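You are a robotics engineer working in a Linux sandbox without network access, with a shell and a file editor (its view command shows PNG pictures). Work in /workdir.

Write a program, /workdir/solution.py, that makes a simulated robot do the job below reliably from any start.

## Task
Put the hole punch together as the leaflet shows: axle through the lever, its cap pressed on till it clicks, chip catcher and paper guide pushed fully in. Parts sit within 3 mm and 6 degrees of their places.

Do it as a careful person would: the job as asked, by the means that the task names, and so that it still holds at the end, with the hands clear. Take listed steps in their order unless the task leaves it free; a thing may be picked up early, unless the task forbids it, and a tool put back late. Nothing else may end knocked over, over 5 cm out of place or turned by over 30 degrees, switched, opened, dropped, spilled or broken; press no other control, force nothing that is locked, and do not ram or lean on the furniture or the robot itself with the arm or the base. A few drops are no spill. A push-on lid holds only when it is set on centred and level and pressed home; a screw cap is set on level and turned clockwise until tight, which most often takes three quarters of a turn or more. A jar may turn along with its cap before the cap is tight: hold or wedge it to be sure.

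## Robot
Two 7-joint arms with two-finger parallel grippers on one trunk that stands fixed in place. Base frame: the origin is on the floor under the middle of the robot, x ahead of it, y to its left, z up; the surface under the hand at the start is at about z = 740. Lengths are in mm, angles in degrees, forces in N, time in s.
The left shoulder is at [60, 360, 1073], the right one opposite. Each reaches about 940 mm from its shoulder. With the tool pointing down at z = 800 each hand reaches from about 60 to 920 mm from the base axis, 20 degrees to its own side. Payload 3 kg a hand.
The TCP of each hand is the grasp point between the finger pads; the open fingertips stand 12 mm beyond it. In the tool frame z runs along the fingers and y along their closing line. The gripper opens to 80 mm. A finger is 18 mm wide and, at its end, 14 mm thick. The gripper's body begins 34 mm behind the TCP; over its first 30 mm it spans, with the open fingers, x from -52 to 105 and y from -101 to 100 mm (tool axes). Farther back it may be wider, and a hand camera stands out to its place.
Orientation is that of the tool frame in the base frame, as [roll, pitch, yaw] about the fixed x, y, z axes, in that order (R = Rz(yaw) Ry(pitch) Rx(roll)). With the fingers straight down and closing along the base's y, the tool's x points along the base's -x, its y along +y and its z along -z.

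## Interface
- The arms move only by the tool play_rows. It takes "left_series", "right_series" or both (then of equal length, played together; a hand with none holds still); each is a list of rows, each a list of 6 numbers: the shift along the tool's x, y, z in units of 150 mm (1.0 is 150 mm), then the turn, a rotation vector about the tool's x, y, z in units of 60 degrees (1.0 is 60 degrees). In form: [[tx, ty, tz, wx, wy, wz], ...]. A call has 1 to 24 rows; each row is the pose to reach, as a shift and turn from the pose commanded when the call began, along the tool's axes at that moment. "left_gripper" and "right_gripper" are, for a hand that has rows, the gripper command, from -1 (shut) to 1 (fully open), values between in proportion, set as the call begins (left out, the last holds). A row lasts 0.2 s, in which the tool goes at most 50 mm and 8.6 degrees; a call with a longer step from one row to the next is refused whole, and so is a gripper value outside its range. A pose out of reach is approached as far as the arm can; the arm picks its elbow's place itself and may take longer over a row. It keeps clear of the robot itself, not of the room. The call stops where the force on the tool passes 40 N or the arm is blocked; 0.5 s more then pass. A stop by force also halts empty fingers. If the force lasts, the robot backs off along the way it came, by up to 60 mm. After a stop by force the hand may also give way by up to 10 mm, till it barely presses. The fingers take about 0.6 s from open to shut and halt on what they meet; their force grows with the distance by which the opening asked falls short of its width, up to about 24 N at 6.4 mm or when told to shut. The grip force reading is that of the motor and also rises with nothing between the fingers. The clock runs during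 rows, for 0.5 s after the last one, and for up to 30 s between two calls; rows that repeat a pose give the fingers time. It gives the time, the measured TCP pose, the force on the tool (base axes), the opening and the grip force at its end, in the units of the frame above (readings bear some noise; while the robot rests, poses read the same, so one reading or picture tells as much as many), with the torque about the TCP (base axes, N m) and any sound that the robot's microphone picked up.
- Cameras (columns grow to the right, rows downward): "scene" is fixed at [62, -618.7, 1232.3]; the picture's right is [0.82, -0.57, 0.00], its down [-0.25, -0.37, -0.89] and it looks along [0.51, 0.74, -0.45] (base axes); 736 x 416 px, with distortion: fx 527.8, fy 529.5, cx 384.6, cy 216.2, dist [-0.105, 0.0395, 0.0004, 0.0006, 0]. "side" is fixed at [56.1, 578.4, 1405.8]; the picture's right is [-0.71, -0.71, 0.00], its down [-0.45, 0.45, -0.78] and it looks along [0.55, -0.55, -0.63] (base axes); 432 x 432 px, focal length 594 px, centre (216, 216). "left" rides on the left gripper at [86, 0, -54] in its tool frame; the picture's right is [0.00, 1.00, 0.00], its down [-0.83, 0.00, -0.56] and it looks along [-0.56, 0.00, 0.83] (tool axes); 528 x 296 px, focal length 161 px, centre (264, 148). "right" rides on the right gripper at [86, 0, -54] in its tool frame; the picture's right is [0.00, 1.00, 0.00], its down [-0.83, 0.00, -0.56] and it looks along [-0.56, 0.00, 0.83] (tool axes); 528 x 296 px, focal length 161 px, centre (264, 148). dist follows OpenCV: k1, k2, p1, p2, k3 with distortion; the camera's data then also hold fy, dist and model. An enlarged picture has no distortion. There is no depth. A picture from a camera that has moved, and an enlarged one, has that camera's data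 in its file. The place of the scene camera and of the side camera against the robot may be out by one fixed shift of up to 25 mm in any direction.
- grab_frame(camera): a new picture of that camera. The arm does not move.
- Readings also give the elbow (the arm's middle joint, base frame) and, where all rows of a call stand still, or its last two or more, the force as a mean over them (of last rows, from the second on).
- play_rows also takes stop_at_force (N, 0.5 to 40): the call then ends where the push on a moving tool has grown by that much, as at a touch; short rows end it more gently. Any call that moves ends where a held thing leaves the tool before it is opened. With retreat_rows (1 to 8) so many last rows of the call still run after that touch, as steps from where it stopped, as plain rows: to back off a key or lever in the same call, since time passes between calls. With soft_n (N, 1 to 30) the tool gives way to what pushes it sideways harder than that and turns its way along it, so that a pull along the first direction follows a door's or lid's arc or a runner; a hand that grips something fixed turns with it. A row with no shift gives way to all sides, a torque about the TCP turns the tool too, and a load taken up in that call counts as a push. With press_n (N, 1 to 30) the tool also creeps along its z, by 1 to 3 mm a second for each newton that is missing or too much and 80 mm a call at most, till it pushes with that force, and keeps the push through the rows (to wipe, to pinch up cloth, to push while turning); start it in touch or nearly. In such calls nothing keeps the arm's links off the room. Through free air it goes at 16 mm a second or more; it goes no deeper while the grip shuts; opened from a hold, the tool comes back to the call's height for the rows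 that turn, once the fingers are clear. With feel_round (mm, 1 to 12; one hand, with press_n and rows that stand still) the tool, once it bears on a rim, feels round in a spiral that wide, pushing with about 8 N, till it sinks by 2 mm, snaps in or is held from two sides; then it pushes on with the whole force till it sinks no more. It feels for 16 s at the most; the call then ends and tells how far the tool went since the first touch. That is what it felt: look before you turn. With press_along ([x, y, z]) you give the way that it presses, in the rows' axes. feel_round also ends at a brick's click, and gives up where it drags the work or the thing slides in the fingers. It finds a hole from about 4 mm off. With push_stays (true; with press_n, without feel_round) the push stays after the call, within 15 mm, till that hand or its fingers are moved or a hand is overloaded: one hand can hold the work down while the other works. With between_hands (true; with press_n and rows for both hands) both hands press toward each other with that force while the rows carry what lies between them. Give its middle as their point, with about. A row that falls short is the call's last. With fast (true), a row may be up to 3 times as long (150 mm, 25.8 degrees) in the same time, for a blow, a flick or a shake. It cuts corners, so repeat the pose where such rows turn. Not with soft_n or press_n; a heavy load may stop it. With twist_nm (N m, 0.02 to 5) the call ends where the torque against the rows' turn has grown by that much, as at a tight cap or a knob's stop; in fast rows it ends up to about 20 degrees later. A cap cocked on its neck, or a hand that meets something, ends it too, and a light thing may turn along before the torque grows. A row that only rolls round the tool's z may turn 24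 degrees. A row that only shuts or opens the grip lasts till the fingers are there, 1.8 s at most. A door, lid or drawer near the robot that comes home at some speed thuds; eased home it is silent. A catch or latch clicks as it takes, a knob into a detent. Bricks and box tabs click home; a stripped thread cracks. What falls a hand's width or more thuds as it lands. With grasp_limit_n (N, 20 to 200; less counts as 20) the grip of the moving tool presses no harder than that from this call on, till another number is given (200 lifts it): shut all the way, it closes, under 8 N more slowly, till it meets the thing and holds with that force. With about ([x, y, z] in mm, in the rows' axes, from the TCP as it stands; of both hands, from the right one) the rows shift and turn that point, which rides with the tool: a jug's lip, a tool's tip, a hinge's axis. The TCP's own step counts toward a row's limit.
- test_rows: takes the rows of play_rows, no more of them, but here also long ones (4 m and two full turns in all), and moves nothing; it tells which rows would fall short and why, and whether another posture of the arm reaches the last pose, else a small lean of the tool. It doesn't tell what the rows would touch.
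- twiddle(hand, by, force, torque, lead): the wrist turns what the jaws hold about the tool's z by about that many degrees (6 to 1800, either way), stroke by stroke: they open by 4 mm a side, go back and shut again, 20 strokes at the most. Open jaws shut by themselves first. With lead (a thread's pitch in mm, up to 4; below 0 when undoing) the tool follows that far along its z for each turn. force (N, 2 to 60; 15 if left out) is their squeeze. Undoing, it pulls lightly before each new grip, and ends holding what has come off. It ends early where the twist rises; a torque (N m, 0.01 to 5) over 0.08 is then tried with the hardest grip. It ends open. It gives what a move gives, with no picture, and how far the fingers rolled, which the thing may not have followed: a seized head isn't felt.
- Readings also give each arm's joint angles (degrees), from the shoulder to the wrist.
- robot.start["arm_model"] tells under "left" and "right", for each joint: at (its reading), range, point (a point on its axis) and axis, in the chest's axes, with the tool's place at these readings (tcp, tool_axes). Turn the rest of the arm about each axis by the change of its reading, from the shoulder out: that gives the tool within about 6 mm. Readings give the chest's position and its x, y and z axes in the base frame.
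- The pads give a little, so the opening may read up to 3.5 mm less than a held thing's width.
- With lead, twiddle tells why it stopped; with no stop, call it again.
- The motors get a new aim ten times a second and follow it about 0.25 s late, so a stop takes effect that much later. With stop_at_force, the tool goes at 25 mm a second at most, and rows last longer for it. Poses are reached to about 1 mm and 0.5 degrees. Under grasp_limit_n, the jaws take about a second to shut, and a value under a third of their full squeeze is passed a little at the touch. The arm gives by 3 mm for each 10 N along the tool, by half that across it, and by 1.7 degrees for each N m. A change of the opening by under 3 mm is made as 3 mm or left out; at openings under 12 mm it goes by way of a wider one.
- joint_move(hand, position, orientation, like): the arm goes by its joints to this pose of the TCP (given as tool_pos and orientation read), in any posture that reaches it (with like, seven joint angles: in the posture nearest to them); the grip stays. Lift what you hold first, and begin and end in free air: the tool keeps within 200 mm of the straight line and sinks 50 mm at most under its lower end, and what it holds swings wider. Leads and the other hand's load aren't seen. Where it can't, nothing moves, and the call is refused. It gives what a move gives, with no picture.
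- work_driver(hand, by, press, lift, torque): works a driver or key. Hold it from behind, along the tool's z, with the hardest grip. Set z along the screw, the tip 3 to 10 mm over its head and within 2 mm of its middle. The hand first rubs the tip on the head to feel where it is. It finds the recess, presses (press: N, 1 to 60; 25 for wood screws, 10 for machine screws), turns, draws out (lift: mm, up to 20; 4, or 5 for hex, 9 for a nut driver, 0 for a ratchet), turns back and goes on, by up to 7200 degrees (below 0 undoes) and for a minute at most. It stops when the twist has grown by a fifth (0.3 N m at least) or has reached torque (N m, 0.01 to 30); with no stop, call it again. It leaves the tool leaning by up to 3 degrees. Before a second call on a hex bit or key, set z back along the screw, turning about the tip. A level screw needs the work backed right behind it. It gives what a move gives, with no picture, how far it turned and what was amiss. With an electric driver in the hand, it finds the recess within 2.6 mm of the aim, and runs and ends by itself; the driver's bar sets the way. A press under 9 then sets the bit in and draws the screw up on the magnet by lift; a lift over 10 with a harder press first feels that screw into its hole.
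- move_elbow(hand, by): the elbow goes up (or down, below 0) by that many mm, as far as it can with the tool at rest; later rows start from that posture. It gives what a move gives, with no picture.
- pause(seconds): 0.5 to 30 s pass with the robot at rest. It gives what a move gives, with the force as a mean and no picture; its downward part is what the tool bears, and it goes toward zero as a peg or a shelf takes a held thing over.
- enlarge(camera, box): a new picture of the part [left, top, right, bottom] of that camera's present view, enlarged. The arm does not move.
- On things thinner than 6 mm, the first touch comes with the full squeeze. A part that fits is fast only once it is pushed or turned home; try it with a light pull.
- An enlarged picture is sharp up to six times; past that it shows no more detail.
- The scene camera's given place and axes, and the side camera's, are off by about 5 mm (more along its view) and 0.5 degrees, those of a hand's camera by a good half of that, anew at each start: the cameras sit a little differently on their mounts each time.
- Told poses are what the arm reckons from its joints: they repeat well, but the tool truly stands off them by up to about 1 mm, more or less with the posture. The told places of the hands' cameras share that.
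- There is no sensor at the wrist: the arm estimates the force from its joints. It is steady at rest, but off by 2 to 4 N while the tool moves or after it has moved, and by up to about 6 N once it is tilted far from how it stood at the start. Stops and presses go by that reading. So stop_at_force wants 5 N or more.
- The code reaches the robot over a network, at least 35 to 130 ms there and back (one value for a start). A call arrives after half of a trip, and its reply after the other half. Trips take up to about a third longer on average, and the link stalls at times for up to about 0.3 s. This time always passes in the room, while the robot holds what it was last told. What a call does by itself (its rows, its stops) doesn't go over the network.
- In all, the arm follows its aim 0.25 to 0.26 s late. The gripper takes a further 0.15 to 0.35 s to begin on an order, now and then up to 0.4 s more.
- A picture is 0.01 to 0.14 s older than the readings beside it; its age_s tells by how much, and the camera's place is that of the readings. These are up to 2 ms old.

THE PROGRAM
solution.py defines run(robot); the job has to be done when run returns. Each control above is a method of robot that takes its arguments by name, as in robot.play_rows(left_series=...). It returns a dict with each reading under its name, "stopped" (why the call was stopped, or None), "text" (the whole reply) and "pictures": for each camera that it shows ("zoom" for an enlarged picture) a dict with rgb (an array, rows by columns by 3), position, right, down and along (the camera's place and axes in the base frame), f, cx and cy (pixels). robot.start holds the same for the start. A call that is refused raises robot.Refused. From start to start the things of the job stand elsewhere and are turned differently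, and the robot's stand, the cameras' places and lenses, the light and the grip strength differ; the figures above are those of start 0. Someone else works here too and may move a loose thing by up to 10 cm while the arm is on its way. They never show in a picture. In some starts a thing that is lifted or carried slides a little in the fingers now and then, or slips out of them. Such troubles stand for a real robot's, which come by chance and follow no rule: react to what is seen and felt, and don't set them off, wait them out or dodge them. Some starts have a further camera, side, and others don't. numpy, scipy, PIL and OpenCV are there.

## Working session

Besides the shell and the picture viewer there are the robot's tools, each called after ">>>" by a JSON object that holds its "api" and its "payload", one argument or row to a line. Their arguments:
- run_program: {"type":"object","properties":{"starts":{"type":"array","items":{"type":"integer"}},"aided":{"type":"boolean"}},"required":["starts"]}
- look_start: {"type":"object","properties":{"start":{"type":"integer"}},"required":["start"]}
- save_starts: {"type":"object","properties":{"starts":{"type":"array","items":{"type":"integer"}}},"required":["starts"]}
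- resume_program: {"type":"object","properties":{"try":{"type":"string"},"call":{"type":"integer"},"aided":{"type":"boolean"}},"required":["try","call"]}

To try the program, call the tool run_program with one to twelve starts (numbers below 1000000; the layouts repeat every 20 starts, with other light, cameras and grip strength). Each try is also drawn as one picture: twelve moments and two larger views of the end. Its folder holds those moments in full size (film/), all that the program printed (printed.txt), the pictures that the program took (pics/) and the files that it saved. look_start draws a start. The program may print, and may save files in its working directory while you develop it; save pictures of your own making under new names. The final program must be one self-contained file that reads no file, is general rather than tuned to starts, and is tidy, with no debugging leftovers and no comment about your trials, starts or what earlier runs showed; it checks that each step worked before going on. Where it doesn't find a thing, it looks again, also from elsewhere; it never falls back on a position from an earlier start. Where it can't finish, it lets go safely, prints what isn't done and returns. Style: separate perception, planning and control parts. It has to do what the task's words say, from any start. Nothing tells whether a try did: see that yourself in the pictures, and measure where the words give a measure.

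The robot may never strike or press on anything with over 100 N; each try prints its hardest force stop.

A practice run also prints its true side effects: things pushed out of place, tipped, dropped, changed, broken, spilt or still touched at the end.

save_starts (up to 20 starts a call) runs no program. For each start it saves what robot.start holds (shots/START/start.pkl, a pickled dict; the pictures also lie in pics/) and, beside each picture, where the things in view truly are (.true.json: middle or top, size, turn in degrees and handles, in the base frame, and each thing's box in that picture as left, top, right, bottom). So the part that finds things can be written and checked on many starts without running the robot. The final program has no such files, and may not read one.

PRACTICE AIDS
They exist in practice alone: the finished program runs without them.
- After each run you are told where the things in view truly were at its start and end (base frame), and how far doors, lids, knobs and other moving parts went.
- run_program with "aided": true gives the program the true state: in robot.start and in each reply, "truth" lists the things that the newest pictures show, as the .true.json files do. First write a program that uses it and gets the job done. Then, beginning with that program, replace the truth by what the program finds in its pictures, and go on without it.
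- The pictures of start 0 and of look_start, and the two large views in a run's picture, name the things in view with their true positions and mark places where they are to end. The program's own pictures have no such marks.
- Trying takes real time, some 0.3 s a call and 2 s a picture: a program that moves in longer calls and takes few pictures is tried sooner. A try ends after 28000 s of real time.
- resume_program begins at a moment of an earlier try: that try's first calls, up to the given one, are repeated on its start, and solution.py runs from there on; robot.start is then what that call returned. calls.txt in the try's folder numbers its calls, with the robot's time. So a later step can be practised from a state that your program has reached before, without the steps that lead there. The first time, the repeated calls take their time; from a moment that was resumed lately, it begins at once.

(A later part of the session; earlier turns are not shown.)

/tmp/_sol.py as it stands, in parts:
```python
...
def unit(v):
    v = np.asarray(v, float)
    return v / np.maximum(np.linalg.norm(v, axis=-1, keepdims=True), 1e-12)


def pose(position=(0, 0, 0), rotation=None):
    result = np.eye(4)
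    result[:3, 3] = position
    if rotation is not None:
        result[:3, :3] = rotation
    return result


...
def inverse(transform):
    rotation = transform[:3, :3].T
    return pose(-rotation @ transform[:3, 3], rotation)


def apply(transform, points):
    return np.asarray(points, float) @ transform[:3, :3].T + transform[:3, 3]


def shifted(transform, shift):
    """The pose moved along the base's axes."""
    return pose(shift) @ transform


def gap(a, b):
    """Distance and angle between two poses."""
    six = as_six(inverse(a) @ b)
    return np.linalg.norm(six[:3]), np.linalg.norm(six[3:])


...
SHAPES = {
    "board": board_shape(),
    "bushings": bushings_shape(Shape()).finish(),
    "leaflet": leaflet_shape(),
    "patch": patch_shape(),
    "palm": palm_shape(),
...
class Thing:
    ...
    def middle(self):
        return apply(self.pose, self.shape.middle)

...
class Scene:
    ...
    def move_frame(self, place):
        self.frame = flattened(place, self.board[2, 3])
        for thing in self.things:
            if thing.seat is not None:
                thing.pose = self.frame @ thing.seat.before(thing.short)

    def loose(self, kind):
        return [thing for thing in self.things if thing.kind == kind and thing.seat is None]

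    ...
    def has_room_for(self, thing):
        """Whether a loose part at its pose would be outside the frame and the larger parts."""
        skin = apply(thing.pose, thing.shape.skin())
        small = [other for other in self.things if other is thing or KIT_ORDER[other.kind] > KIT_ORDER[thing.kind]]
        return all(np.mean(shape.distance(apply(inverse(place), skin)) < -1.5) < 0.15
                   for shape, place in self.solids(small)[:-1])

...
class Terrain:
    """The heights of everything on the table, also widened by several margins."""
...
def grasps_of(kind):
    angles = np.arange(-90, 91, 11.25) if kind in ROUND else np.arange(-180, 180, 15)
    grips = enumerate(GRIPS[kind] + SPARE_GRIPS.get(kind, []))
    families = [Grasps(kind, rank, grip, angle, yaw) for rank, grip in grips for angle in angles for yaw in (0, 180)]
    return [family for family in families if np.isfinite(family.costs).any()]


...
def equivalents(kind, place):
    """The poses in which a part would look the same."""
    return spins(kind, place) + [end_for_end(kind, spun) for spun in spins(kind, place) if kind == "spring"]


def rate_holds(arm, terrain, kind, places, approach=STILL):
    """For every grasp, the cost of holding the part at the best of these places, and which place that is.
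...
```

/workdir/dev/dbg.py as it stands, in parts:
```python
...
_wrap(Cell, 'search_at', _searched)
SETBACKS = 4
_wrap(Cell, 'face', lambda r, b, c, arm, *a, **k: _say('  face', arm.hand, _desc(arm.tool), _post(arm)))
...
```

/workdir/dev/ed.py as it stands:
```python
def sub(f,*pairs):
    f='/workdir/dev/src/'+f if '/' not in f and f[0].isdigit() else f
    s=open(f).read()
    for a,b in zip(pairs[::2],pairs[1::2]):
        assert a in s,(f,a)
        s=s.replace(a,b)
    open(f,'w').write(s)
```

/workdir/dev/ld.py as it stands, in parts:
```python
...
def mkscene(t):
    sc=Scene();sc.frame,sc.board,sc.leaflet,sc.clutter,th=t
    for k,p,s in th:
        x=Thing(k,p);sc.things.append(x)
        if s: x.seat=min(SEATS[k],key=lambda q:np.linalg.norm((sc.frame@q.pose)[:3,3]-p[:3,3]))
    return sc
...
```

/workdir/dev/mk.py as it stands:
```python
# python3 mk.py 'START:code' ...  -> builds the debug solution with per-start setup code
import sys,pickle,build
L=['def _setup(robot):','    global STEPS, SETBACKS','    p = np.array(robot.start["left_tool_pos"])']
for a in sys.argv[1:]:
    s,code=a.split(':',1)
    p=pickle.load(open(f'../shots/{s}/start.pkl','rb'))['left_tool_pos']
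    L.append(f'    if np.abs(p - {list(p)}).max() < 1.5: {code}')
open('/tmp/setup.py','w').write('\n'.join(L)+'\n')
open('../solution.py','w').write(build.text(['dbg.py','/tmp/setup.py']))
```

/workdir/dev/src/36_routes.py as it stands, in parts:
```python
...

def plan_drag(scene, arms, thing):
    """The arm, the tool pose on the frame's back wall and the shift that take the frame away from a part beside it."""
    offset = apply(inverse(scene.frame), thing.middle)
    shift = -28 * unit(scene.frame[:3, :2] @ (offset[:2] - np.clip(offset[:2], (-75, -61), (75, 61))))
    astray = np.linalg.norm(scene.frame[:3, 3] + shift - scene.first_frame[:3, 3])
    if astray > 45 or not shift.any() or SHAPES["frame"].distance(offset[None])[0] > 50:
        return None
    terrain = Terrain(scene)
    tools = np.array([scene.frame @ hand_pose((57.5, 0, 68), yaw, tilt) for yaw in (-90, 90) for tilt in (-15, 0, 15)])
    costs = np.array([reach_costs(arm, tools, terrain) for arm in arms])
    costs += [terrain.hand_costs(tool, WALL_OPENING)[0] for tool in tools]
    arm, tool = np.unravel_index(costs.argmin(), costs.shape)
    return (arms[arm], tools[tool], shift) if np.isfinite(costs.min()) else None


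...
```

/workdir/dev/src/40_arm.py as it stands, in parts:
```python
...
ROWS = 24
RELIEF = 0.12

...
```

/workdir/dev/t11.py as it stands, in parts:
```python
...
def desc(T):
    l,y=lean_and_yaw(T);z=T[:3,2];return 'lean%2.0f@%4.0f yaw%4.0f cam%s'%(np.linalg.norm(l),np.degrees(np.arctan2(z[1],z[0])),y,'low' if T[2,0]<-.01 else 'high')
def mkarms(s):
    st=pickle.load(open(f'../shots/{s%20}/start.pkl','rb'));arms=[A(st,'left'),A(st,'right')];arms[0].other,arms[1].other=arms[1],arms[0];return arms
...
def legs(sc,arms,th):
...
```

```bash
cd /workdir/dev; export OMP_NUM_THREADS=1 OPENBLAS_NUM_THREADS=1; cp -r src src_bak9; cat > /tmp/e.py <<'E'
from ed import sub
sub('36_routes.py','''def plan_drag(scene, arms, thing):
    """The arm, the tool pose on the frame's back wall and the shift that take the frame away from a part beside it."""
    offset = apply(inverse(scene.frame), thing.middle)
    shift = -28 * unit(scene.frame[:3, :2] @ (offset[:2] - np.clip(offset[:2], (-75, -61), (75, 61))))
    astray = np.linalg.norm(scene.frame[:3, 3] + shift - scene.first_frame[:3, 3])
    if astray > 45 or not shift.any() or SHAPES["frame"].distance(offset[None])[0] > 50:
        return None
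    terrain = Terrain(scene)
''','''def roomiest_shift(scene, arms, thing):
    """The shift of the frame, away from a part beside it, after which the part can be gripped best; or None."""
    frame, offset = scene.frame, apply(inverse(scene.frame), thing.middle)[:2]
    away = frame[:3, :2] @ (np.clip(offset, (-75, -61), (75, 61)) - offset)
    own_costs, options = np.array([family.costs for family in grasps_of(thing.kind)]), []
    for distance in (42, 32, 24, 18, 14, 10, -10) if 0 < np.linalg.norm(away) < 70 else ():
        scene.move_frame(shifted(frame, distance * unit(away)))
        if gap(scene.frame, scene.first_frame)[0] < 45 and all(other.seat or scene.has_room_for(other) for other in scene.things):
            terrain, origins = Terrain(scene, [thing]), equivalents(thing.kind, thing.pose)
            cost = min((own_costs + rate_holds(arm, terrain, thing.kind, origins)[0]).min() for arm in arms)
            options += [(cost + abs(distance) / 100, distance * unit(away))] * int(distance > 0 or np.isfinite(cost))
    scene.move_frame(frame)
    return min(options, key=lambda option: option[0])[1] if options else None


def plan_drag(scene, arms, thing):
    """The arm, the tool pose on the frame's back wall and the shift that make room round a part; or None."""
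    shift, terrain = roomiest_shift(scene, arms, thing), Terrain(scene)
''','''    return (arms[arm], tools[tool], shift) if np.isfinite(costs.min()) else None''','''    return (arms[arm], tools[tool], shift) if shift is not None and np.isfinite(costs.min()) else None''')
E
python3 /tmp/e.py; cat > t47.py <<'E'
from tr import *
for run,p in (('025_start138','p155'),('025_start138','p172')):
    d=rl(run,p);sc=mkscene(d[0]);arms=mkarms(18);sc.first_frame=pose((680,-15,748))
    th=max(sc.loose('spring'),key=lambda t:t.middle[0]);t0=time.time()
    a,T,s=plan_drag(sc,arms,th);print(a.hand,desc(T),s,time.time()-t0)
    f=sc.frame
    for e in (-2,0,2):
        sc.move_frame(shifted(f,s+e*X));p0=th.pose;legs(sc,arms,th);th.seat=None;th.pose=p0
E
python3 t47.py
```

```text
right lean 0@  90 yaw  90 camhigh [-28.     0.19  -0.  ] 0.20548582077026367
spring NO PLAN [125.28  11.81  10.  ] [0. 0. 1.]
   pinch w 13.7 [21.86 -1.94 -0.  ] [0. 0. 1.] roll 0
spring  right 3.6 [123.  12.  10.] ax1.0 | lean12@   0 yaw   0 camlow | lean12@-144 yaw-144 camlow | g [21.86 -1.94 -0.  ] STAGE [470.  -5. 740.] 45s
spring  left  0.6 [-182.   10.    2.] ax1.0 | lean11@ 144 yaw -36 camhigh | lean11@  -0 yaw 180 camhigh | g [18.  0.  0.] short 0 4s
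spring NO PLAN [121.28  11.81  10.  ] [0. 0. 1.]Traceback (most recent call last):
  File "/tmp/e.py", line 1, in <module>
    from ed import sub
ModuleNotFoundError: No module named 'ed'
Traceback (most recent call last):
  File "/workdir/dev/t47.py", line 5, in <module>
    a,T,s=plan_drag(sc,arms,th);print(a.hand,desc(T),s,time.time()-t0)
    ^^^^^
TypeError: cannot unpack non-iterable NoneType object
```

```bash
cd /workdir/dev; export OMP_NUM_THREADS=1 OPENBLAS_NUM_THREADS=1; PYTHONPATH=. python3 /tmp/e.py; python3 t47.py
```

```text
right lean 0@  90 yaw  90 camhigh [-10.     0.07   0.  ] 20.88170886039734
spring  right 2.7 [107.  12.  10.] ax1.0 | lean 0@  -0 yaw  -0 camhigh | lean 0@   1 yaw  -0 camhigh | g [20.  0.  0.] short 0 4s
spring  right 2.7 [105.  12.  10.] ax1.0 | lean 0@  -0 yaw  -0 camhigh | lean 0@   1 yaw  -0 camhigh | g [20.  0.  0.] short 0 4s
spring  right 2.7 [103.  12.  10.] ax1.0 | lean 0@ 180 yaw  -0 camhigh | lean 0@ 180 yaw  -0 camhigh | g [20.  0.  2.] short 0 4s
right lean 0@  90 yaw  90 camhigh [10.   -0.07 -0.  ] 8.140520095825195
spring  right 2.8 [116.  12.  10.] ax1.0 | lean 0@  -0 yaw  -0 camhigh | lean 0@   1 yaw  -0 camhigh | g [20.  0.  4.] short 0 4s
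spring  right 2.7 [114.  12.  10.] ax1.0 | lean 0@  -0 yaw  -0 camhigh | lean 0@   1 yaw  -0 camhigh | g [20.  0.  2.] short 0 4s
spring  right 2.7 [112.  12.  10.] ax1.0 | lean 0@  -0 yaw  -0 camhigh | lean 0@   1 yaw  -0 camhigh | g [20.  0.  0.] short 0 4s
```

```bash
cd /workdir/dev; for r in 025_start128 025_start154 025_start123 024_start121 023_start119 023_start122 023_start116; do echo == $r; grep -A14 "plan cap left" ../runs/$r/trace.txt | grep -q . && awk '/plan cap left/{p=1} p{print} /plan catcher/{p=0}' ../runs/$r/trace.txt | grep "call\|examine\|SETB\|touch" | sed 's/  */ /g; s/\[ /[/g' | cut -c1-260; done; ls ../runs | tail -20
```

```text
== 025_start128
[532|1311] call right {'hand': 'right', 'by': 300} stopped: None ['right hand out of reach, approached as far as the arm can: row 1'] [612.3 47. 1000.4] F [1.4 0.4 0.2] Fo [2.1 -0.9 0.5] w 27.0
[545|1335] touch right [689 -5 834] lean30@91 yaw91 [0.5 0.4 1.2] q[1 48 29 95 14 31 -83] d[13 -16 9] gap 106
[546|1338] call left {'stop_at_force': 17} stopped: None [] [687.1 165.6 834.5] F [1.4 0.4 -0.9] Fo [0.4 0.3 1.2] w 16.8
[547|1350] call left {'stop_at_force': 30} stopped: None ['heard: snap'] [688.4 160.4 835. ] F [-2.2 28.4 1.6] Fo [-2.8 -28. 2.4] w 16.5
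[549|1354] call left {'left_gripper': -0.32999999999999996} stopped: stopped in row 1 ( [] [688.4 157.9 835.1] F [2.1 -0.2 -0.1] Fo [1.8 -1.7 0.7] w 26.5
[556|1377] examine cap short 0.1 share 0.47 [0.06 0. 0. 0. 0. 0. ]
== 025_start154
[463|1050] call right {'hand': 'right', 'by': 300} stopped: None ['right hand out of reach, approached as far as the arm can: row 1'] [712.2 83.9 1000.7] F [-1.7 -5.1 1. ] Fo [2.2 0.8 -2.8] w 26.9
[473|1068] touch right [693 48 834] lean30@93 yaw92 [-1. -4.4 0.6] q[9 52 26 86 15 34 -80] d[10 -12 7] gap 107
[474|1070] call left {'stop_at_force': 17} stopped: None [] [686. 221. 832.8] F [1.1 1.7 -3.5] Fo [-1.1 -4.3 0.5] w 16.8
[475|1083] call left {'stop_at_force': 30} stopped: None ['heard: snap'] [688.3 212.3 833.9] F [-2.6 29.7 -0.3] Fo [-5.6 -32.2 1.6] w 16.5
[484|1112] examine cap short 0.1 share 0.44 [0.13 0. 0. 0. 0. 0. ]
== 025_start123
[461|1086] touch right [789 -107 833] lean30@90 yaw91 [0.1 -1.7 1.4] q[-7 60 31 74 5 46 -85] d[19 -22 10] gap 104
[462|1088] call left {'stop_at_force': 17} stopped: None [] [787.1 62.6 830.3] F [-1.6 0.2 0. ] Fo [0. -1.9 1.3] w 16.8
[463|1101] call left {'stop_at_force': 30} stopped: None ['heard: snap'] [790.4 55.3 830.4] F [-6.9 27.8 5.2] Fo [-3.8 -25.8 2.1] w 16.8
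[472|1130] examine cap short 0.1 share 0.45 [0.13 0. 0. 0. 0. 0. ]
== 024_start121
[474|1152] touch right [739 -53 836] lean20@91 yaw91 [2.4 -1. -0.9] q[12 49 12 83 14 43 -82] d[3 -3 2] gap 108
[475|1158] call left {'stop_at_force': 17} stopped: None [] [736.5 118.8 833.5] F [-1. -1.6 2. ] Fo [2.4 -1.4 -0.7] w 16.8
[476|1175] call left {'stop_at_force': 30} stopped: None ['heard: snap'] [737.9 108.1 834.9] F [-4.5 22. 5. ] Fo [-0.2 -27.9 1.2] w 16.8
[485|1206] examine cap short 0.1 share 0.45 [0.08 0. -0. 0. 0. 0. ]
== 023_start119
[486|1127] touch right [789 -52 836] lean20@91 yaw91 [0.2 0.5 -0.3] q[16 59 6 64 18 52 -82] d[-2 2 -1] gap 97
[487|1129] call left {'stop_at_force': 17} stopped: None [] [787.6 121.1 835.2] F [0.4 -0.4 -2. ] Fo [0.2 0.5 -0.2] w 16.6
[488|1146] call left {'stop_at_force': 30} stopped: None ['heard: snap'] [790.5 115.8 835.2] F [-4.2 26.2 1.1] Fo [-3.3 -26.7 2.1] w 16.6
[489|1149] call left {'left_gripper': -0.32999999999999996} stopped: stopped in row 1 ( [] [790.9 113.5 835.1] F [-0.2 0.7 -0.8] Fo [-0.3 -0.4 -0.8] w 26.5
[496|1173] call left {'hand': 'left', 'by': 300} stopped: None ['left hand out of reach, approached as far as the arm can: row 1'] [782. 119.6 942.8] F [-0.8 -0.2 -1.1] Fo [-0.5 1.5 -0.1] w 23.5
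[499|1179] examine cap short 0.1 share 0.43 [0.05 0. 0. 0. 0. 0. ]
== 023_start122
[412|1020] call right {'hand': 'right', 'by': 300} stopped: None ['right hand out of reach, approached as far as the arm can: row 1'] [566.6 -211.4 857.7] F [-2.3 -0.5 1.3] Fo [0.6 2.8 -1.2] w 27.1
[439|1076] touch right [688 -55 834] lean30@90 yaw90 [-2.6 0.4 -0.5] q[-6 46 32 100 12 30 -85] d[17 -21 12] gap 101
[440|1079] call left {'stop_at_force': 17} stopped: None [] [687.4 112. 833.2] F [-0.9 2.2 0.8] Fo [-2.8 0.5 -1. ] w 16.9
[441|1094] call left {'stop_at_force': 30} stopped: stopped in row 24 ['heard: snap'] [688.2 106. 833.5] F [-1.3 4.2 1. ] Fo [-3.6 0.8 0.3] w 16.9
[449|1119] examine cap short 0.1 share 0.45 [0.07 0. 0. 0. 0. 0. ]
== 023_start116
[445|1093] touch right [740 -60 836] lean20@90 yaw90 [-0.9 -0.7 0.1] q[32 50 -14 82 40 48 -94] d[-23 23 -11] gap 108
[446|1096] call left {'stop_at_force': 17} stopped: None [] [739.3 111.9 832.7] F [-1.9 1.4 -0.6] Fo [-0.6 -0.8 0.7] w 16.8
[447|1108] call left {'stop_at_force': 30} stopped: None ['heard: snap'] [740.3 101.6 834.6] F [-6.3 22.1 1.7] Fo [-3.1 -26.7 2.1] w 16.8
[455|1136] examine cap short 0.2 share 0.44 [0.18 0. 0. 0. 0. 0. ]
021_start0
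021_start1
021_start10
021_start4
022_start100
022_start102
022_start110
022_start117
023_start116
023_start119
023_start120
023_start122
024_start121
024_start123
024_start126
024_start134
025_start123
025_start128
025_start138
025_start154
```

```bash
cd /workdir/runs/025_start128; ls | grep -v "pkl\|jpg"; sed -n 543,553p calls.txt | cut -c1-400; cat printed.txt | head; grep -n "^\[54[5-9]|\|^\[55[01]|" trace.txt | cut -c1-300
```

```text
calls.txt
film
film.png
pics
printed.txt
solution.py
trace.txt
543 1057.4 s play_rows
544 1058.5 s play_rows
545 1059.5 s play_rows
546 1061.2 s play_rows
547 1066.7 s play_rows
548 1067.7 s play_rows
549 1068.8 s play_rows
550 1070.6 s play_rows
551 1071.8 s play_rows
552 1076.7 s play_rows
553 1083.2 s play_rows
Setback: the fingers do not get down to the spring.
251:[545|1335]   reach left [-0.18  0.63 -0.13  0.19 -0.2  -0.2 ] F [0.5 0.4 1.2]
252:[545|1335]   touch right [689  -5 834] lean30@91 yaw91 [0.5 0.4 1.2] q[  1  48  29  95  14  31 -83] d[ 13 -16   9] gap 106
253:[546|1338]   call left {'stop_at_force': 17} stopped: None [] [687.1 165.6 834.5] F [ 1.4  0.4 -0.9] Fo [0.4 0.3 1.2] w 16.8
254:[547|1350]   call left {'stop_at_force': 30} stopped: None ['heard: snap'] [688.4 160.4 835. ] F [-2.2 28.4  1.6] Fo [ -2.8 -28.    2.4] w 16.5
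255:[549|1354]   call left {'left_gripper': -0.32999999999999996} stopped: stopped in row 1 ( [] [688.4 157.9 835.1] F [ 2.1 -0.2 -0.1] Fo [ 1.8 -1.7  0.7] w 26.5
```

```bash
cd /workdir/dev; sed -i 's/^RELIEF = 0.12/RELIEF = 0.2/' src/40_arm.py; W=230 ./tf 025_start128 556 720
```

```text
[556|1377] examine cap short 0.1 share 0.47 [0.06 0. 0. 0. 0. 0.]
[563|1397] inspect catcher True [375.81 -22.79 753.27] axis [-0.92 -0.38 -0.01] share 0.37
[563|1401] plan catcher right 2.1 [323 -45 756] lean1@45 yaw22 -> [650 -28 768] lean0@92 yaw92 g[123. 0. 16.] short 45
[571|1414] shut right 30.8 37.7
[579|1442] call left {} stopped: None ['left hand out of reach, approached as far as the arm can: row 17 (row 17: the arm would meet the other arm; short by 4.0 mm and 3.0 degrees)'] [565.8 56.5 953.8] F [2.3 -0.2 -0.8] Fo [0.3 0.
[579|1442] MISS left [-8.11 6.07 7.39 2.68 1.73 -7.21] [2.3 -0.2 -0.8] q[6 12 25 126 -9 31 24] d[18 -7 5] gap 52
[581|1449] measure dframe [0.68 2.3 0.7 0.05 -0.03 0.02] dload [-0.84 0.02 -0.51 0.68 0.36 -1.06] part [11.99 -80.2 3.5 0.02 -1. 0.01] 0.37
[590|1468] measure dframe [-0.32 -0.21 0.16 -0. -0. 0.05] dload [0. 0. 0. 0.01 0.02 0.] part [15.11 -65.8 4.78 -0. -1. 0.] 0.38
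[594|1478] call right {'stop_at_force': 8} stopped: stopped in row 5 ( [] [651.9 -91.8 769.] F [0.6 0.1 0.8] Fo [1.3 -0.6 -0.1] w 30.5
[594|1478] NOT IN
[601|1502] call left {} stopped: None ['left hand out of reach, approached as far as the arm can: row 17 (row 17: the arm would meet the other arm; short by 15.0 mm and 6.0 degrees)'] [534.4 34.2 942.2] F [2.3 -1.5 -0.9] Fo [0.4 0
[601|1502] MISS left [-39.59 12.12 2.97 4.47 8.89 -12.96] [2.3 -1.5 -0.9] q[22 10 12 134 -25 19 67] d[7 -3 2] gap 50
[605|1520] measure dframe [1.35 -0.3 0.33 0.05 -0.05 -0.01] dload [0.32 -0.34 0.4 0.33 -0.18 0.24] part [14.2 -77.8 3.84 -0. -1. -0.] 0.37
[614|1537] measure dframe [0.34 -0.15 -0.01 -0. -0. -0.06] dload [-0. 0. -0.01 0. 0.05 -0.] part [14.04 -66.36 3.59 0.01 -1. 0.01] 0.38
[618|1545] call right {'stop_at_force': 8} stopped: stopped in row 5 ( [] [652.8 -93.9 768.6] F [-0.9 -0.6 1.3] Fo [1.4 -0.6 0.1] w 30.5
[618|1545] NOT IN
[625|1568] call left {} stopped: None ['left hand out of reach, approached as far as the arm can: row 15 (row 15: the arm would meet the other arm; short by 13.0 mm and 6.0 degrees)'] [544.7 36.7 925.6] F [1.7 -1.2 0.3] Fo [0.2 0.
[625|1568] MISS left [-39.74 14.83 21.85 5.69 11.56 -16.58] [1.7 -1.2 0.3] q[33 12 0 133 -11 16 58] d[-3 2 -1] gap 43
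[629|1602] measure dframe [0.07 0.03 0.71 0.06 -0.01 0.05] dload [-0.05 0.12 -0.54 0.09 0.08 0.19] part [15.65 -78.05 4.6 -0.01 -1. -0.] 0.38
[638|1634] measure dframe [0.09 -0.07 0.19 -0.01 -0. -0.01] dload [0. 0. 0. 0. -0. 0.] part [15.29 -65.67 4.59 -0. -1. -0.] 0.38
[647|1653] measure dframe [0.05 -0.27 0.04 -0.01 0. -0.03] dload [0. 0. 0. 0. -0.01 0.] part [14.88 -46.7 4.53 0. -1. -0.] 0.30
[656|1694] touch left [637 164 764] lean50@-89 yaw92 [0.1 1. -0.7] q[4 43 6 110 74 48 38] d[-9 5 -2] gap 154
[657|1701] call right {'stop_at_force': 15} stopped: None [] [651.1 -27.7 768.4] F [-1.4 -0.9 1.7] Fo [-0.2 1.2 -0.2] w 30.5
[668|1719] examine catcher short 44.9 share 0.41 [44.86 0. 0. 0. 0. 0.]
[669|1721] MISS right [1.35 1.46 -2.12 0.37 -0.1 0.1] [1.5 1. -0.2] q[39 -32 -40 135 -25 86 -14] d[-42 -17 18] gap 622
[669|1721] straighten right q[39 -32 -40 135 -25 86 -14] d[-42 -17 18] gap 622
[676|1732] touch left [638 163 764] lean50@-88 yaw92 [0.8 0.9 -1.3] q[4 43 5 109 74 48 38] d[-9 6 -2] gap 564
[677|1734] shut right 0.0 29.8
[682|1742] touch right [653 -52 770] lean40@92 yaw-88 [1.5 1.2 1.2] q[6 47 19 102 53 32 59] d[2 -2 1] gap 127
[683|1745] call right {'stop_at_force': 17} stopped: None [] [651.9 -11.6 770.4] F [0.6 -0.3 0.9] Fo [0.3 0.6 -1.7] w 0.0
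[684|1756] call right {'stop_at_force': 27} stopped: stopped in row 24 [] [653.2 -5. 770.8] F [0.2 -2.4 2.4] Fo [0.7 1.4 2.] w 0.0
[693|1777] examine catcher short 0.7 share 0.43 [0.7 0. 0. 0. 0. 0.]
[699|1792] inspect guide True [519.05 398.02 753.72] axis [0.99 -0.13 0.] share 0.32
[699|1797] plan guide left 1.9 [584 391 767] lean14@-97 yaw83 -> [409 -90 767] lean15@-135 yaw45 g[137.4 2. 27.] STAGING
[707|1840] shut left 13.2 38.3
[714|1865] MISS left [-2.19 0.47 -1.21 -0.03 -0.1 0.1] [0. -1.5 0.8] q[24 -26 -28 136 -18 82 -21] d[-30 -11 11] gap 601
[720|1881] inspect guide True [360.04 -45.58 753.77] axis [0.71 -0.7 0.] share 0.35
[720|1881] plan guide left 0.9 [408 -93 759] lean15@133 yaw135 -> [589 195 771] lean15@-88 yaw-88 g[139.4 0. 19.] short 0
```

```bash
cd /workdir/dev; export OMP_NUM_THREADS=1 OPENBLAS_NUM_THREADS=1; sed -i 's/^SETBACKS = 4/SETBACKS = 5/' dbg.py; python3 mk.py; timeout 500 python3 mock.py 22 2>&1 | tail -5
```

```text
[390|62]   touch left [636 112 764] lean50@-90 yaw90 [0. 0. 0.] q[ -7  47  24 108  63  36  44] d[ 8 -6  2] gap 522
[394|62]   touch right [ 646 -104  770] lean40@90 yaw-90 [0. 0. 0.] q[ -4  45  24 108  50  29  58] d[ 9 -8  4] gap 126
[413|69] plan guide left 2.3 [445 336 771] lean1@74 yaw-28 -> [587 143 775] lean0@-90 yaw-90 g[137.4   0.   23. ] short 0
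[444|71]   touch right [586 -41 766] lean40@90 yaw-90 [0. 0. 0.] q[ -1  44  30 115  58  20  55] d[10 -9  5] gap 145
```

>>> {"api": "run_program", "payload": {
  "starts": [158,145,146,147,149,151,152,153]
}}

```text
start 158: the program ran to its end; ended at 1465 s after 721 calls; force stops 0; side effects: none; picture: runs/026_start158/film.png
truly, at the start (base frame, mm): return spring middle [601.0, 115.0, 758.0], turned -173.0 degrees; punch pin middle [694.0, 76.0, 754.0], turned 171.0 degrees; return spring middle [776.0, -3.0, 758.0], turned 75.0 degrees; punch pin middle [496.0, -185.0, 746.0], turned -61.0 degrees; punch lever middle [685.0, 235.0, 760.0], turned -93.0 degrees; lever axle middle [754.0, -191.0, 766.0], turned -180.0 degrees; chip catcher middle [419.0, -68.0, 753.0], turned -71.0 degrees; paper guide middle [504.0, 271.0, 762.0], turned -171.0 degrees; axle cap middle [629.0, -269.0, 761.0], turned 146.0 degrees; teal t-shirt middle [612.0, 427.0, 784.0], its own corners (two of the hem, then the upper outer ends) [[620.0, 333.0, 743.0], [594.0, 437.0, 742.0], [741.0, 347.0, 752.0], [553.0, 358.0, 741.0]], the middle of its top edge [644.0, 537.0, 744.0], 12% lying open; punch kit board middle [650.0, -15.0, 754.0], turned -90.0 degrees; punch frame middle [680.0, -15.0, 795.0], turned -90.0 degrees
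truly, at the end (base frame, mm): return spring middle [687.0, 29.0, 803.0], turned 27.0 degrees; punch pin middle [687.0, 29.0, 798.0], turned 119.0 degrees; return spring middle [690.0, -51.0, 803.0], turned 71.0 degrees; punch pin middle [690.0, -51.0, 798.0], turned 109.0 degrees; punch lever middle [666.0, -12.0, 837.0], turned -88.0 degrees; lever axle middle [730.0, -13.0, 826.0], turned -178.0 degrees; chip catcher middle [689.0, -23.0, 765.0], turned -88.0 degrees; paper guide middle [628.0, 28.0, 766.0], turned -88.0 degrees; axle cap middle [728.0, 61.0, 826.0], turned -178.0 degrees; teal t-shirt middle [612.0, 427.0, 784.0], its own corners (two of the hem, then the upper outer ends) [[620.0, 333.0, 743.0], [594.0, 437.0, 742.0], [741.0, 347.0, 752.0], [553.0, 358.0, 741.0]], the middle of its top edge [644.0, 537.0, 744.0], 12% lying open

start 145: the program ran to its end; ended at 1426 s after 761 calls; force stops 0; side effects: none; picture: runs/026_start145/film.png
truly, at the start (base frame, mm): return spring middle [741.0, 120.0, 750.0], turned 125.0 degrees; punch pin middle [663.0, -138.0, 754.0], turned -107.0 degrees; return spring middle [653.0, -210.0, 758.0], turned -22.0 degrees; punch pin middle [580.0, -91.0, 754.0], turned -70.0 degrees; punch lever middle [660.0, 262.0, 760.0], turned -54.0 degrees; lever axle middle [704.0, -141.0, 766.0], turned -180.0 degrees; chip catcher middle [596.0, -328.0, 753.0], turned 52.0 degrees; paper guide middle [527.0, 230.0, 762.0], turned -105.0 degrees; axle cap middle [579.0, -219.0, 761.0], turned 146.0 degrees; punch frame middle [630.0, 35.0, 795.0], turned -90.0 degrees; punch kit board middle [600.0, 35.0, 754.0], turned -90.0 degrees; teal t-shirt middle [562.0, 477.0, 784.0],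 its own corners (two of the hem, then the upper outer ends) [[570.0, 383.0, 743.0], [544.0, 487.0, 742.0], [691.0, 397.0, 752.0], [503.0, 408.0, 741.0]], the middle of its top edge [594.0, 587.0, 744.0], 12% lying open; hole punch leaflet middle [897.0, 76.0, 873.0], turned -92.0 degrees
truly, at the end (base frame, mm): return spring middle [648.0, 3.0, 803.0], turned 126.0 degrees; punch pin middle [647.0, 3.0, 798.0], turned 117.0 degrees; return spring middle [646.0, 82.0, 803.0], turned 159.0 degrees; punch pin middle [646.0, 83.0, 798.0], turned 100.0 degrees; punch lever middle [625.0, 42.0, 837.0], turned -89.0 degrees; lever axle middle [688.0, 41.0, 826.0], turned -179.0 degrees; chip catcher middle [647.0, 31.0, 765.0], turned -89.0 degrees; paper guide middle [588.0, 83.0, 766.0], turned -89.0 degrees; axle cap middle [687.0, 115.0, 826.0], turned -179.0 degrees; teal t-shirt middle [562.0, 477.0, 784.0], its own corners (two of the hem, then the upper outer ends) [[570.0, 383.0, 743.0], [544.0, 487.0, 742.0], [691.0, 397.0, 752.0], [503.0, 408.0, 741.0]], the middle of its top edge [594.0, 587.0, 744.0], 12% lying open
Setback: the catcher does not go in.
Setback: the guide is no longer there.

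start 146: the program ran to its end; ended at 1742 s after 849 calls; force stops 0; side effects: none; picture: runs/026_start146/film.png
truly, at the start (base frame, mm): return spring middle [797.0, 128.0, 747.0], turned 92.0 degrees; punch pin middle [515.0, 218.0, 751.0], turned 161.0 degrees; return spring middle [509.0, 153.0, 750.0], turned -175.0 degrees; punch pin middle [545.0, -154.0, 752.0], turned 129.0 degrees; punch lever middle [710.0, 337.0, 771.0], turned -180.0 degrees; lever axle middle [754.0, -41.0, 766.0], turned -180.0 degrees; chip catcher middle [465.0, 92.0, 753.0], turned -86.0 degrees; paper guide middle [522.0, 388.0, 762.0], turned -151.0 degrees; axle cap middle [629.0, -119.0, 761.0], turned 146.0 degrees; punch frame middle [680.0, 135.0, 795.0], turned -90.0 degrees; punch kit board middle [650.0, 135.0, 754.0], turned -90.0 degrees; teal t-shirt middle [612.0, 577.0, 784.0], its own corners (two of the hem, then the upper outer ends) [[620.0, 483.0, 743.0], [594.0, 587.0, 742.0], [741.0, 497.0, 752.0], [553.0, 508.0, 741.0]], the middle of its top edge [644.0, 687.0, 744.0], 12% lying open
truly, at the end (base frame, mm): return spring middle [697.0, 184.0, 803.0], turned 9.0 degrees; punch pin middle [705.0, 105.0, 798.0], turned 130.0 degrees; return spring middle [705.0, 105.0, 803.0], turned -151.0 degrees; punch pin middle [697.0, 184.0, 798.0], turned 143.0 degrees; punch lever middle [679.0, 142.0, 837.0], turned -84.0 degrees; lever axle middle [742.0, 147.0, 826.0], turned -174.0 degrees; chip catcher middle [465.0, 92.0, 753.0], turned -86.0 degrees; paper guide middle [522.0, 388.0, 762.0], turned -151.0 degrees; axle cap middle [735.0, 220.0, 826.0], turned -174.0 degrees; teal t-shirt middle [612.0, 577.0, 784.0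], its own corners (two of the hem, then the upper outer ends) [[620.0, 483.0, 743.0], [594.0, 587.0, 742.0], [741.0, 497.0, 752.0], [553.0, 508.0, 741.0]], the middle of its top edge [644.0, 687.0, 744.0], 12% lying open
Setback: the spring is no longer there.
Setback: the axle does not go in.
Setback: the catcher cannot be gripped.
Setback: no catcher is to be found.
Setback: the catcher cannot be gripped.
Not done: catcher, guide

start 147: the program ran to its end; ended at 1293 s after 685 calls; force stops 0; side effects: none; picture: runs/026_start147/film.png
truly, at the start (base frame, mm): return spring middle [503.0, 94.0, 747.0], turned 92.0 degrees; punch pin middle [551.0, 76.0, 754.0], turned 73.0 degrees; return spring middle [505.0, 168.0, 747.0], turned -90.0 degrees; punch pin middle [613.0, -149.0, 754.0], turned 34.0 degrees; punch lever middle [691.0, 252.0, 771.0], turned -51.0 degrees; lever axle middle [754.0, -141.0, 766.0], turned -180.0 degrees; chip catcher middle [444.0, -18.0, 753.0], turned -34.0 degrees; paper guide middle [560.0, 232.0, 762.0], turned -90.0 degrees; axle cap middle [629.0, -219.0, 761.0], turned 146.0 degrees; punch frame middle [680.0, 35.0, 795.0], turned -90.0 degrees; punch kit board middle [650.0, 35.0, 754.0], turned -90.0 degrees; hole punch leaflet middle [922.0, -48.0, 873.0], turned -83.0 degrees; teal t-shirt middle [612.0, 477.0, 784.0], its own corners (two of the hem, then the upper outer ends) [[620.0, 383.0, 743.0], [594.0, 487.0, 742.0], [741.0, 397.0, 752.0], [553.0, 408.0, 741.0]], the middle of its top edge [644.0, 587.0, 744.0], 12% lying open
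truly, at the end (base frame, mm): return spring middle [694.0, 9.0, 803.0], turned -45.0 degrees; punch pin middle [696.0, 89.0, 798.0], turned 83.0 degrees; return spring middle [695.0, 89.0, 803.0], turned 93.0 degrees; punch pin middle [695.0, 9.0, 798.0], turned 84.0 degrees; punch lever middle [673.0, 50.0, 837.0], turned -91.0 degrees; lever axle middle [737.0, 45.0, 826.0], turned 179.0 degrees; chip catcher middle [696.0, 38.0, 765.0], turned -91.0 degrees; paper guide middle [639.0, 93.0, 766.0], turned -91.0 degrees; axle cap middle [738.0, 119.0, 826.0], turned 179.0 degrees; teal t-shirt middle [612.0, 477.0, 783.0], its own corners (two of the hem, then the upper outer ends) [[620.0, 383.0, 743.0], [594.0, 487.0, 742.0], [741.0, 397.0, 752.0], [553.0, 408.0, 741.0]], the middle of its top edge [644.0, 587.0, 744.0], 12% lying open

start 149: the program ran to its end; ended at 1167 s after 609 calls; force stops 0; side effects: none; picture: runs/026_start149/film.png
truly, at the start (base frame, mm): return spring middle [645.0, 134.0, 758.0], turned 3.0 degrees; punch pin middle [653.0, -106.0, 754.0], turned 30.0 degrees; return spring middle [458.0, 112.0, 750.0], turned 8.0 degrees; punch pin middle [606.0, -105.0, 754.0], turned 73.0 degrees; punch lever middle [647.0, 253.0, 760.0], turned -41.0 degrees; lever axle middle [704.0, -141.0, 766.0], turned -180.0 degrees; chip catcher middle [352.0, -35.0, 753.0], turned 113.0 degrees; paper guide middle [463.0, 282.0, 762.0], turned 165.0 degrees; axle cap middle [579.0, -219.0, 761.0], turned 146.0 degrees; teal t-shirt middle [562.0, 477.0, 784.0], its own corners (two of the hem, then the upper outer ends) [[570.0, 383.0, 743.0], [544.0, 487.0, 742.0], [691.0, 397.0, 752.0], [503.0, 408.0, 741.0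]], the middle of its top edge [594.0, 587.0, 744.0], 12% lying open; punch frame middle [630.0, 35.0, 795.0], turned -90.0 degrees; punch kit board middle [600.0, 35.0, 754.0], turned -90.0 degrees; hole punch leaflet middle [904.0, -31.0, 873.0], turned -87.0 degrees
truly, at the end (base frame, mm): return spring middle [646.0, -2.0, 803.0], turned 94.0 degrees; punch pin middle [648.0, 78.0, 798.0], turned 43.0 degrees; return spring middle [648.0, 78.0, 803.0], turned -10.0 degrees; punch pin middle [646.0, -1.0, 798.0], turned 83.0 degrees; punch lever middle [625.0, 38.0, 837.0], turned -92.0 degrees; lever axle middle [688.0, 34.0, 826.0], turned 178.0 degrees; chip catcher middle [646.0, 27.0, 765.0], turned -92.0 degrees; paper guide middle [590.0, 82.0, 766.0], turned -92.0 degrees; axle cap middle [690.0, 108.0, 826.0], turned 178.0 degrees; teal t-shirt middle [562.0, 477.0, 784.0], its own corners (two of the hem, then the upper outer ends) [[570.0, 383.0, 743.0], [544.0, 487.0, 742.0], [691.0, 397.0, 752.0], [503.0, 408.0, 741.0]], the middle of its top edge [594.0, 587.0, 744.0], 12% lying open

start 151: the program ran to its end; ended at 1530 s after 802 calls; force stops 0; side effects: none; picture: runs/026_start151/film.png
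truly, at the start (base frame, mm): return spring middle [500.0, 24.0, 758.0], turned 141.0 degrees; punch pin middle [458.0, 120.0, 746.0], turned -5.0 degrees; return spring middle [510.0, -23.0, 758.0], turned 44.0 degrees; punch pin middle [571.0, -115.0, 754.0], turned 78.0 degrees; punch lever middle [680.0, 188.0, 760.0], turned -9.0 degrees; lever axle middle [704.0, -192.0, 766.0], turned -180.0 degrees; chip catcher middle [639.0, -257.0, 761.0], turned 84.0 degrees; paper guide middle [511.0, 182.0, 762.0], turned -169.0 degrees; axle cap middle [579.0, -269.0, 761.0], turned 146.0 degrees; punch frame middle [630.0, -15.0, 795.0], turned -90.0 degrees; punch kit board middle [600.0, -15.0, 754.0], turned -90.0 degrees; teal t-shirt middle [562.0, 427.0, 784.0], its own corners (two of the hem, then the upper outer ends) [[570.0, 333.0, 743.0], [544.0, 437.0, 742.0], [691.0, 346.0, 752.0], [503.0, 358.0, 741.0]], the middle of its top edge [594.0, 537.0, 744.0], 12% lying open; hole punch leaflet middle [871.0, -122.0, 873.0], turned -89.0 degrees
truly, at the end (base frame, mm): return spring middle [647.0, -47.0, 803.0], turned 7.0 degrees; punch pin middle [646.0, 32.0, 798.0], turned 99.0 degrees; return spring middle [645.0, 32.0, 803.0], turned -130.0 degrees; punch pin middle [647.0, -47.0, 798.0], turned 138.0 degrees; punch lever middle [624.0, -7.0, 837.0], turned -89.0 degrees; lever axle middle [688.0, -9.0, 826.0], turned 1.0 degrees; chip catcher middle [647.0, -19.0, 765.0], turned -89.0 degrees; paper guide middle [587.0, 33.0, 766.0], turned -89.0 degrees; axle cap middle [687.0, 65.0, 826.0], turned -179.0 degrees; teal t-shirt middle [562.0, 427.0, 784.0], its own corners (two of the hem, then the upper outer ends) [[570.0, 333.0, 743.0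], [544.0, 437.0, 742.0], [691.0, 346.0, 752.0], [503.0, 358.0, 741.0]], the middle of its top edge [594.0, 537.0, 744.0], 12% lying open
Setback: a move was stopped: stopped in row 6 (left hand): the held thing left the tool; the commanded pose is now the measured one.
Setback: a move was stopped: stopped in row 5 (left hand): the held thing left the tool; the commanded pose is now the measured one.

start 152: the program ran to its end; ended at 1259 s after 658 calls; force stops 0; side effects: none; picture: runs/026_start152/film.png
truly, at the start (base frame, mm): return spring middle [454.0, -61.0, 747.0], turned 86.0 degrees; punch pin middle [454.0, -101.0, 751.0], turned 88.0 degrees; return spring middle [472.0, -13.0, 758.0], turned 89.0 degrees; punch pin middle [460.0, -359.0, 746.0], turned 24.0 degrees; punch lever middle [632.0, 104.0, 771.0], turned 68.0 degrees; lever axle middle [704.0, -242.0, 766.0], turned -180.0 degrees; chip catcher middle [380.0, -196.0, 753.0], turned -89.0 degrees; paper guide middle [446.0, 123.0, 759.0], turned -58.0 degrees; axle cap middle [579.0, -319.0, 761.0], turned 146.0 degrees; hole punch leaflet middle [894.0, 19.0, 873.0], turned -91.0 degrees; punch frame middle [630.0, -65.0, 795.0], turned -90.0 degrees; punch kit board middle [600.0, -65.0, 754.0], turned -90.0 degrees; teal t-shirt middle [562.0, 377.0, 784.0], its own corners (two of the hem, then the upper outer ends) [[570.0, 283.0, 743.0], [544.0, 387.0, 742.0], [691.0, 296.0, 752.0], [503.0, 308.0, 741.0]], the middle of its top edge [594.0, 487.0, 744.0], 12% lying open
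truly, at the end (base frame, mm): return spring middle [647.0, -104.0, 803.0], turned -3.0 degrees; punch pin middle [647.0, -104.0, 798.0], turned 125.0 degrees; return spring middle [646.0, -24.0, 803.0], turned -70.0 degrees; punch pin middle [647.0, -24.0, 798.0], turned 55.0 degrees; punch lever middle [625.0, -64.0, 837.0], turned -90.0 degrees; lever axle middle [689.0, -67.0, 826.0], turned 0.0 degrees; chip catcher middle [647.0, -75.0, 765.0], turned -90.0 degrees; paper guide middle [588.0, -22.0, 766.0], turned -90.0 degrees; axle cap middle [689.0, 7.0, 826.0], turned 0.0 degrees; teal t-shirt middle [562.0, 377.0, 784.0], its own corners (two of the hem, then the upper outer ends) [[570.0, 283.0, 743.0], [544.0, 387.0, 742.0], [691.0, 296.0, 752.0], [503.0, 308.0, 741.0]], the middle of its top edge [594.0, 487.0, 744.0], 12% lying open
Setback: the catcher is no longer there.

start 153: the program ran to its end; ended at 1392 s after 701 calls; force stops 1, the hardest at 43 N; side effects: none; picture: runs/026_start153/film.png
truly, at the start (base frame, mm): return spring middle [551.0, 56.0, 747.0], turned -92.0 degrees; punch pin middle [569.0, 109.0, 751.0], turned -93.0 degrees; return spring middle [600.0, 94.0, 758.0], turned -118.0 degrees; punch pin middle [644.0, -149.0, 754.0], turned -57.0 degrees; punch lever middle [774.0, 226.0, 761.0], turned -28.0 degrees; lever axle middle [804.0, -141.0, 766.0], turned -180.0 degrees; chip catcher middle [536.0, -206.0, 758.0], turned -161.0 degrees; paper guide middle [560.0, 255.0, 760.0], turned -108.0 degrees; axle cap middle [679.0, -219.0, 761.0], turned 146.0 degrees; punch kit board middle [700.0, 35.0, 754.0], turned -90.0 degrees; punch frame middle [730.0, 35.0, 795.0], turned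 -90.0 degrees
truly, at the end (base frame, mm): return spring middle [748.0, 99.0, 803.0], turned 5.0 degrees; punch pin middle [748.0, 101.0, 798.0], turned 56.0 degrees; return spring middle [750.0, 21.0, 803.0], turned -27.0 degrees; punch pin middle [749.0, 21.0, 798.0], turned 114.0 degrees; punch lever middle [727.0, 60.0, 837.0], turned -89.0 degrees; lever axle middle [790.0, 58.0, 826.0], turned -179.0 degrees; chip catcher middle [750.0, 49.0, 765.0], turned -89.0 degrees; paper guide middle [690.0, 101.0, 766.0], turned -89.0 degrees; axle cap middle [789.0, 132.0, 826.0], turned -179.0 degrees; teal t-shirt middle [662.0, 477.0, 784.0], its own corners (two of the hem, then the upper outer ends) [[670.0, 383.0, 743.0], [644.0, 487.0, 742.0], [791.0, 397.0, 752.0], [603.0, 408.0, 741.0]], the middle of its top edge [694.0, 587.0, 744.0], 12% lying open
Setback: the spring is not gripped.
Setback: the frame is not where it was.
```

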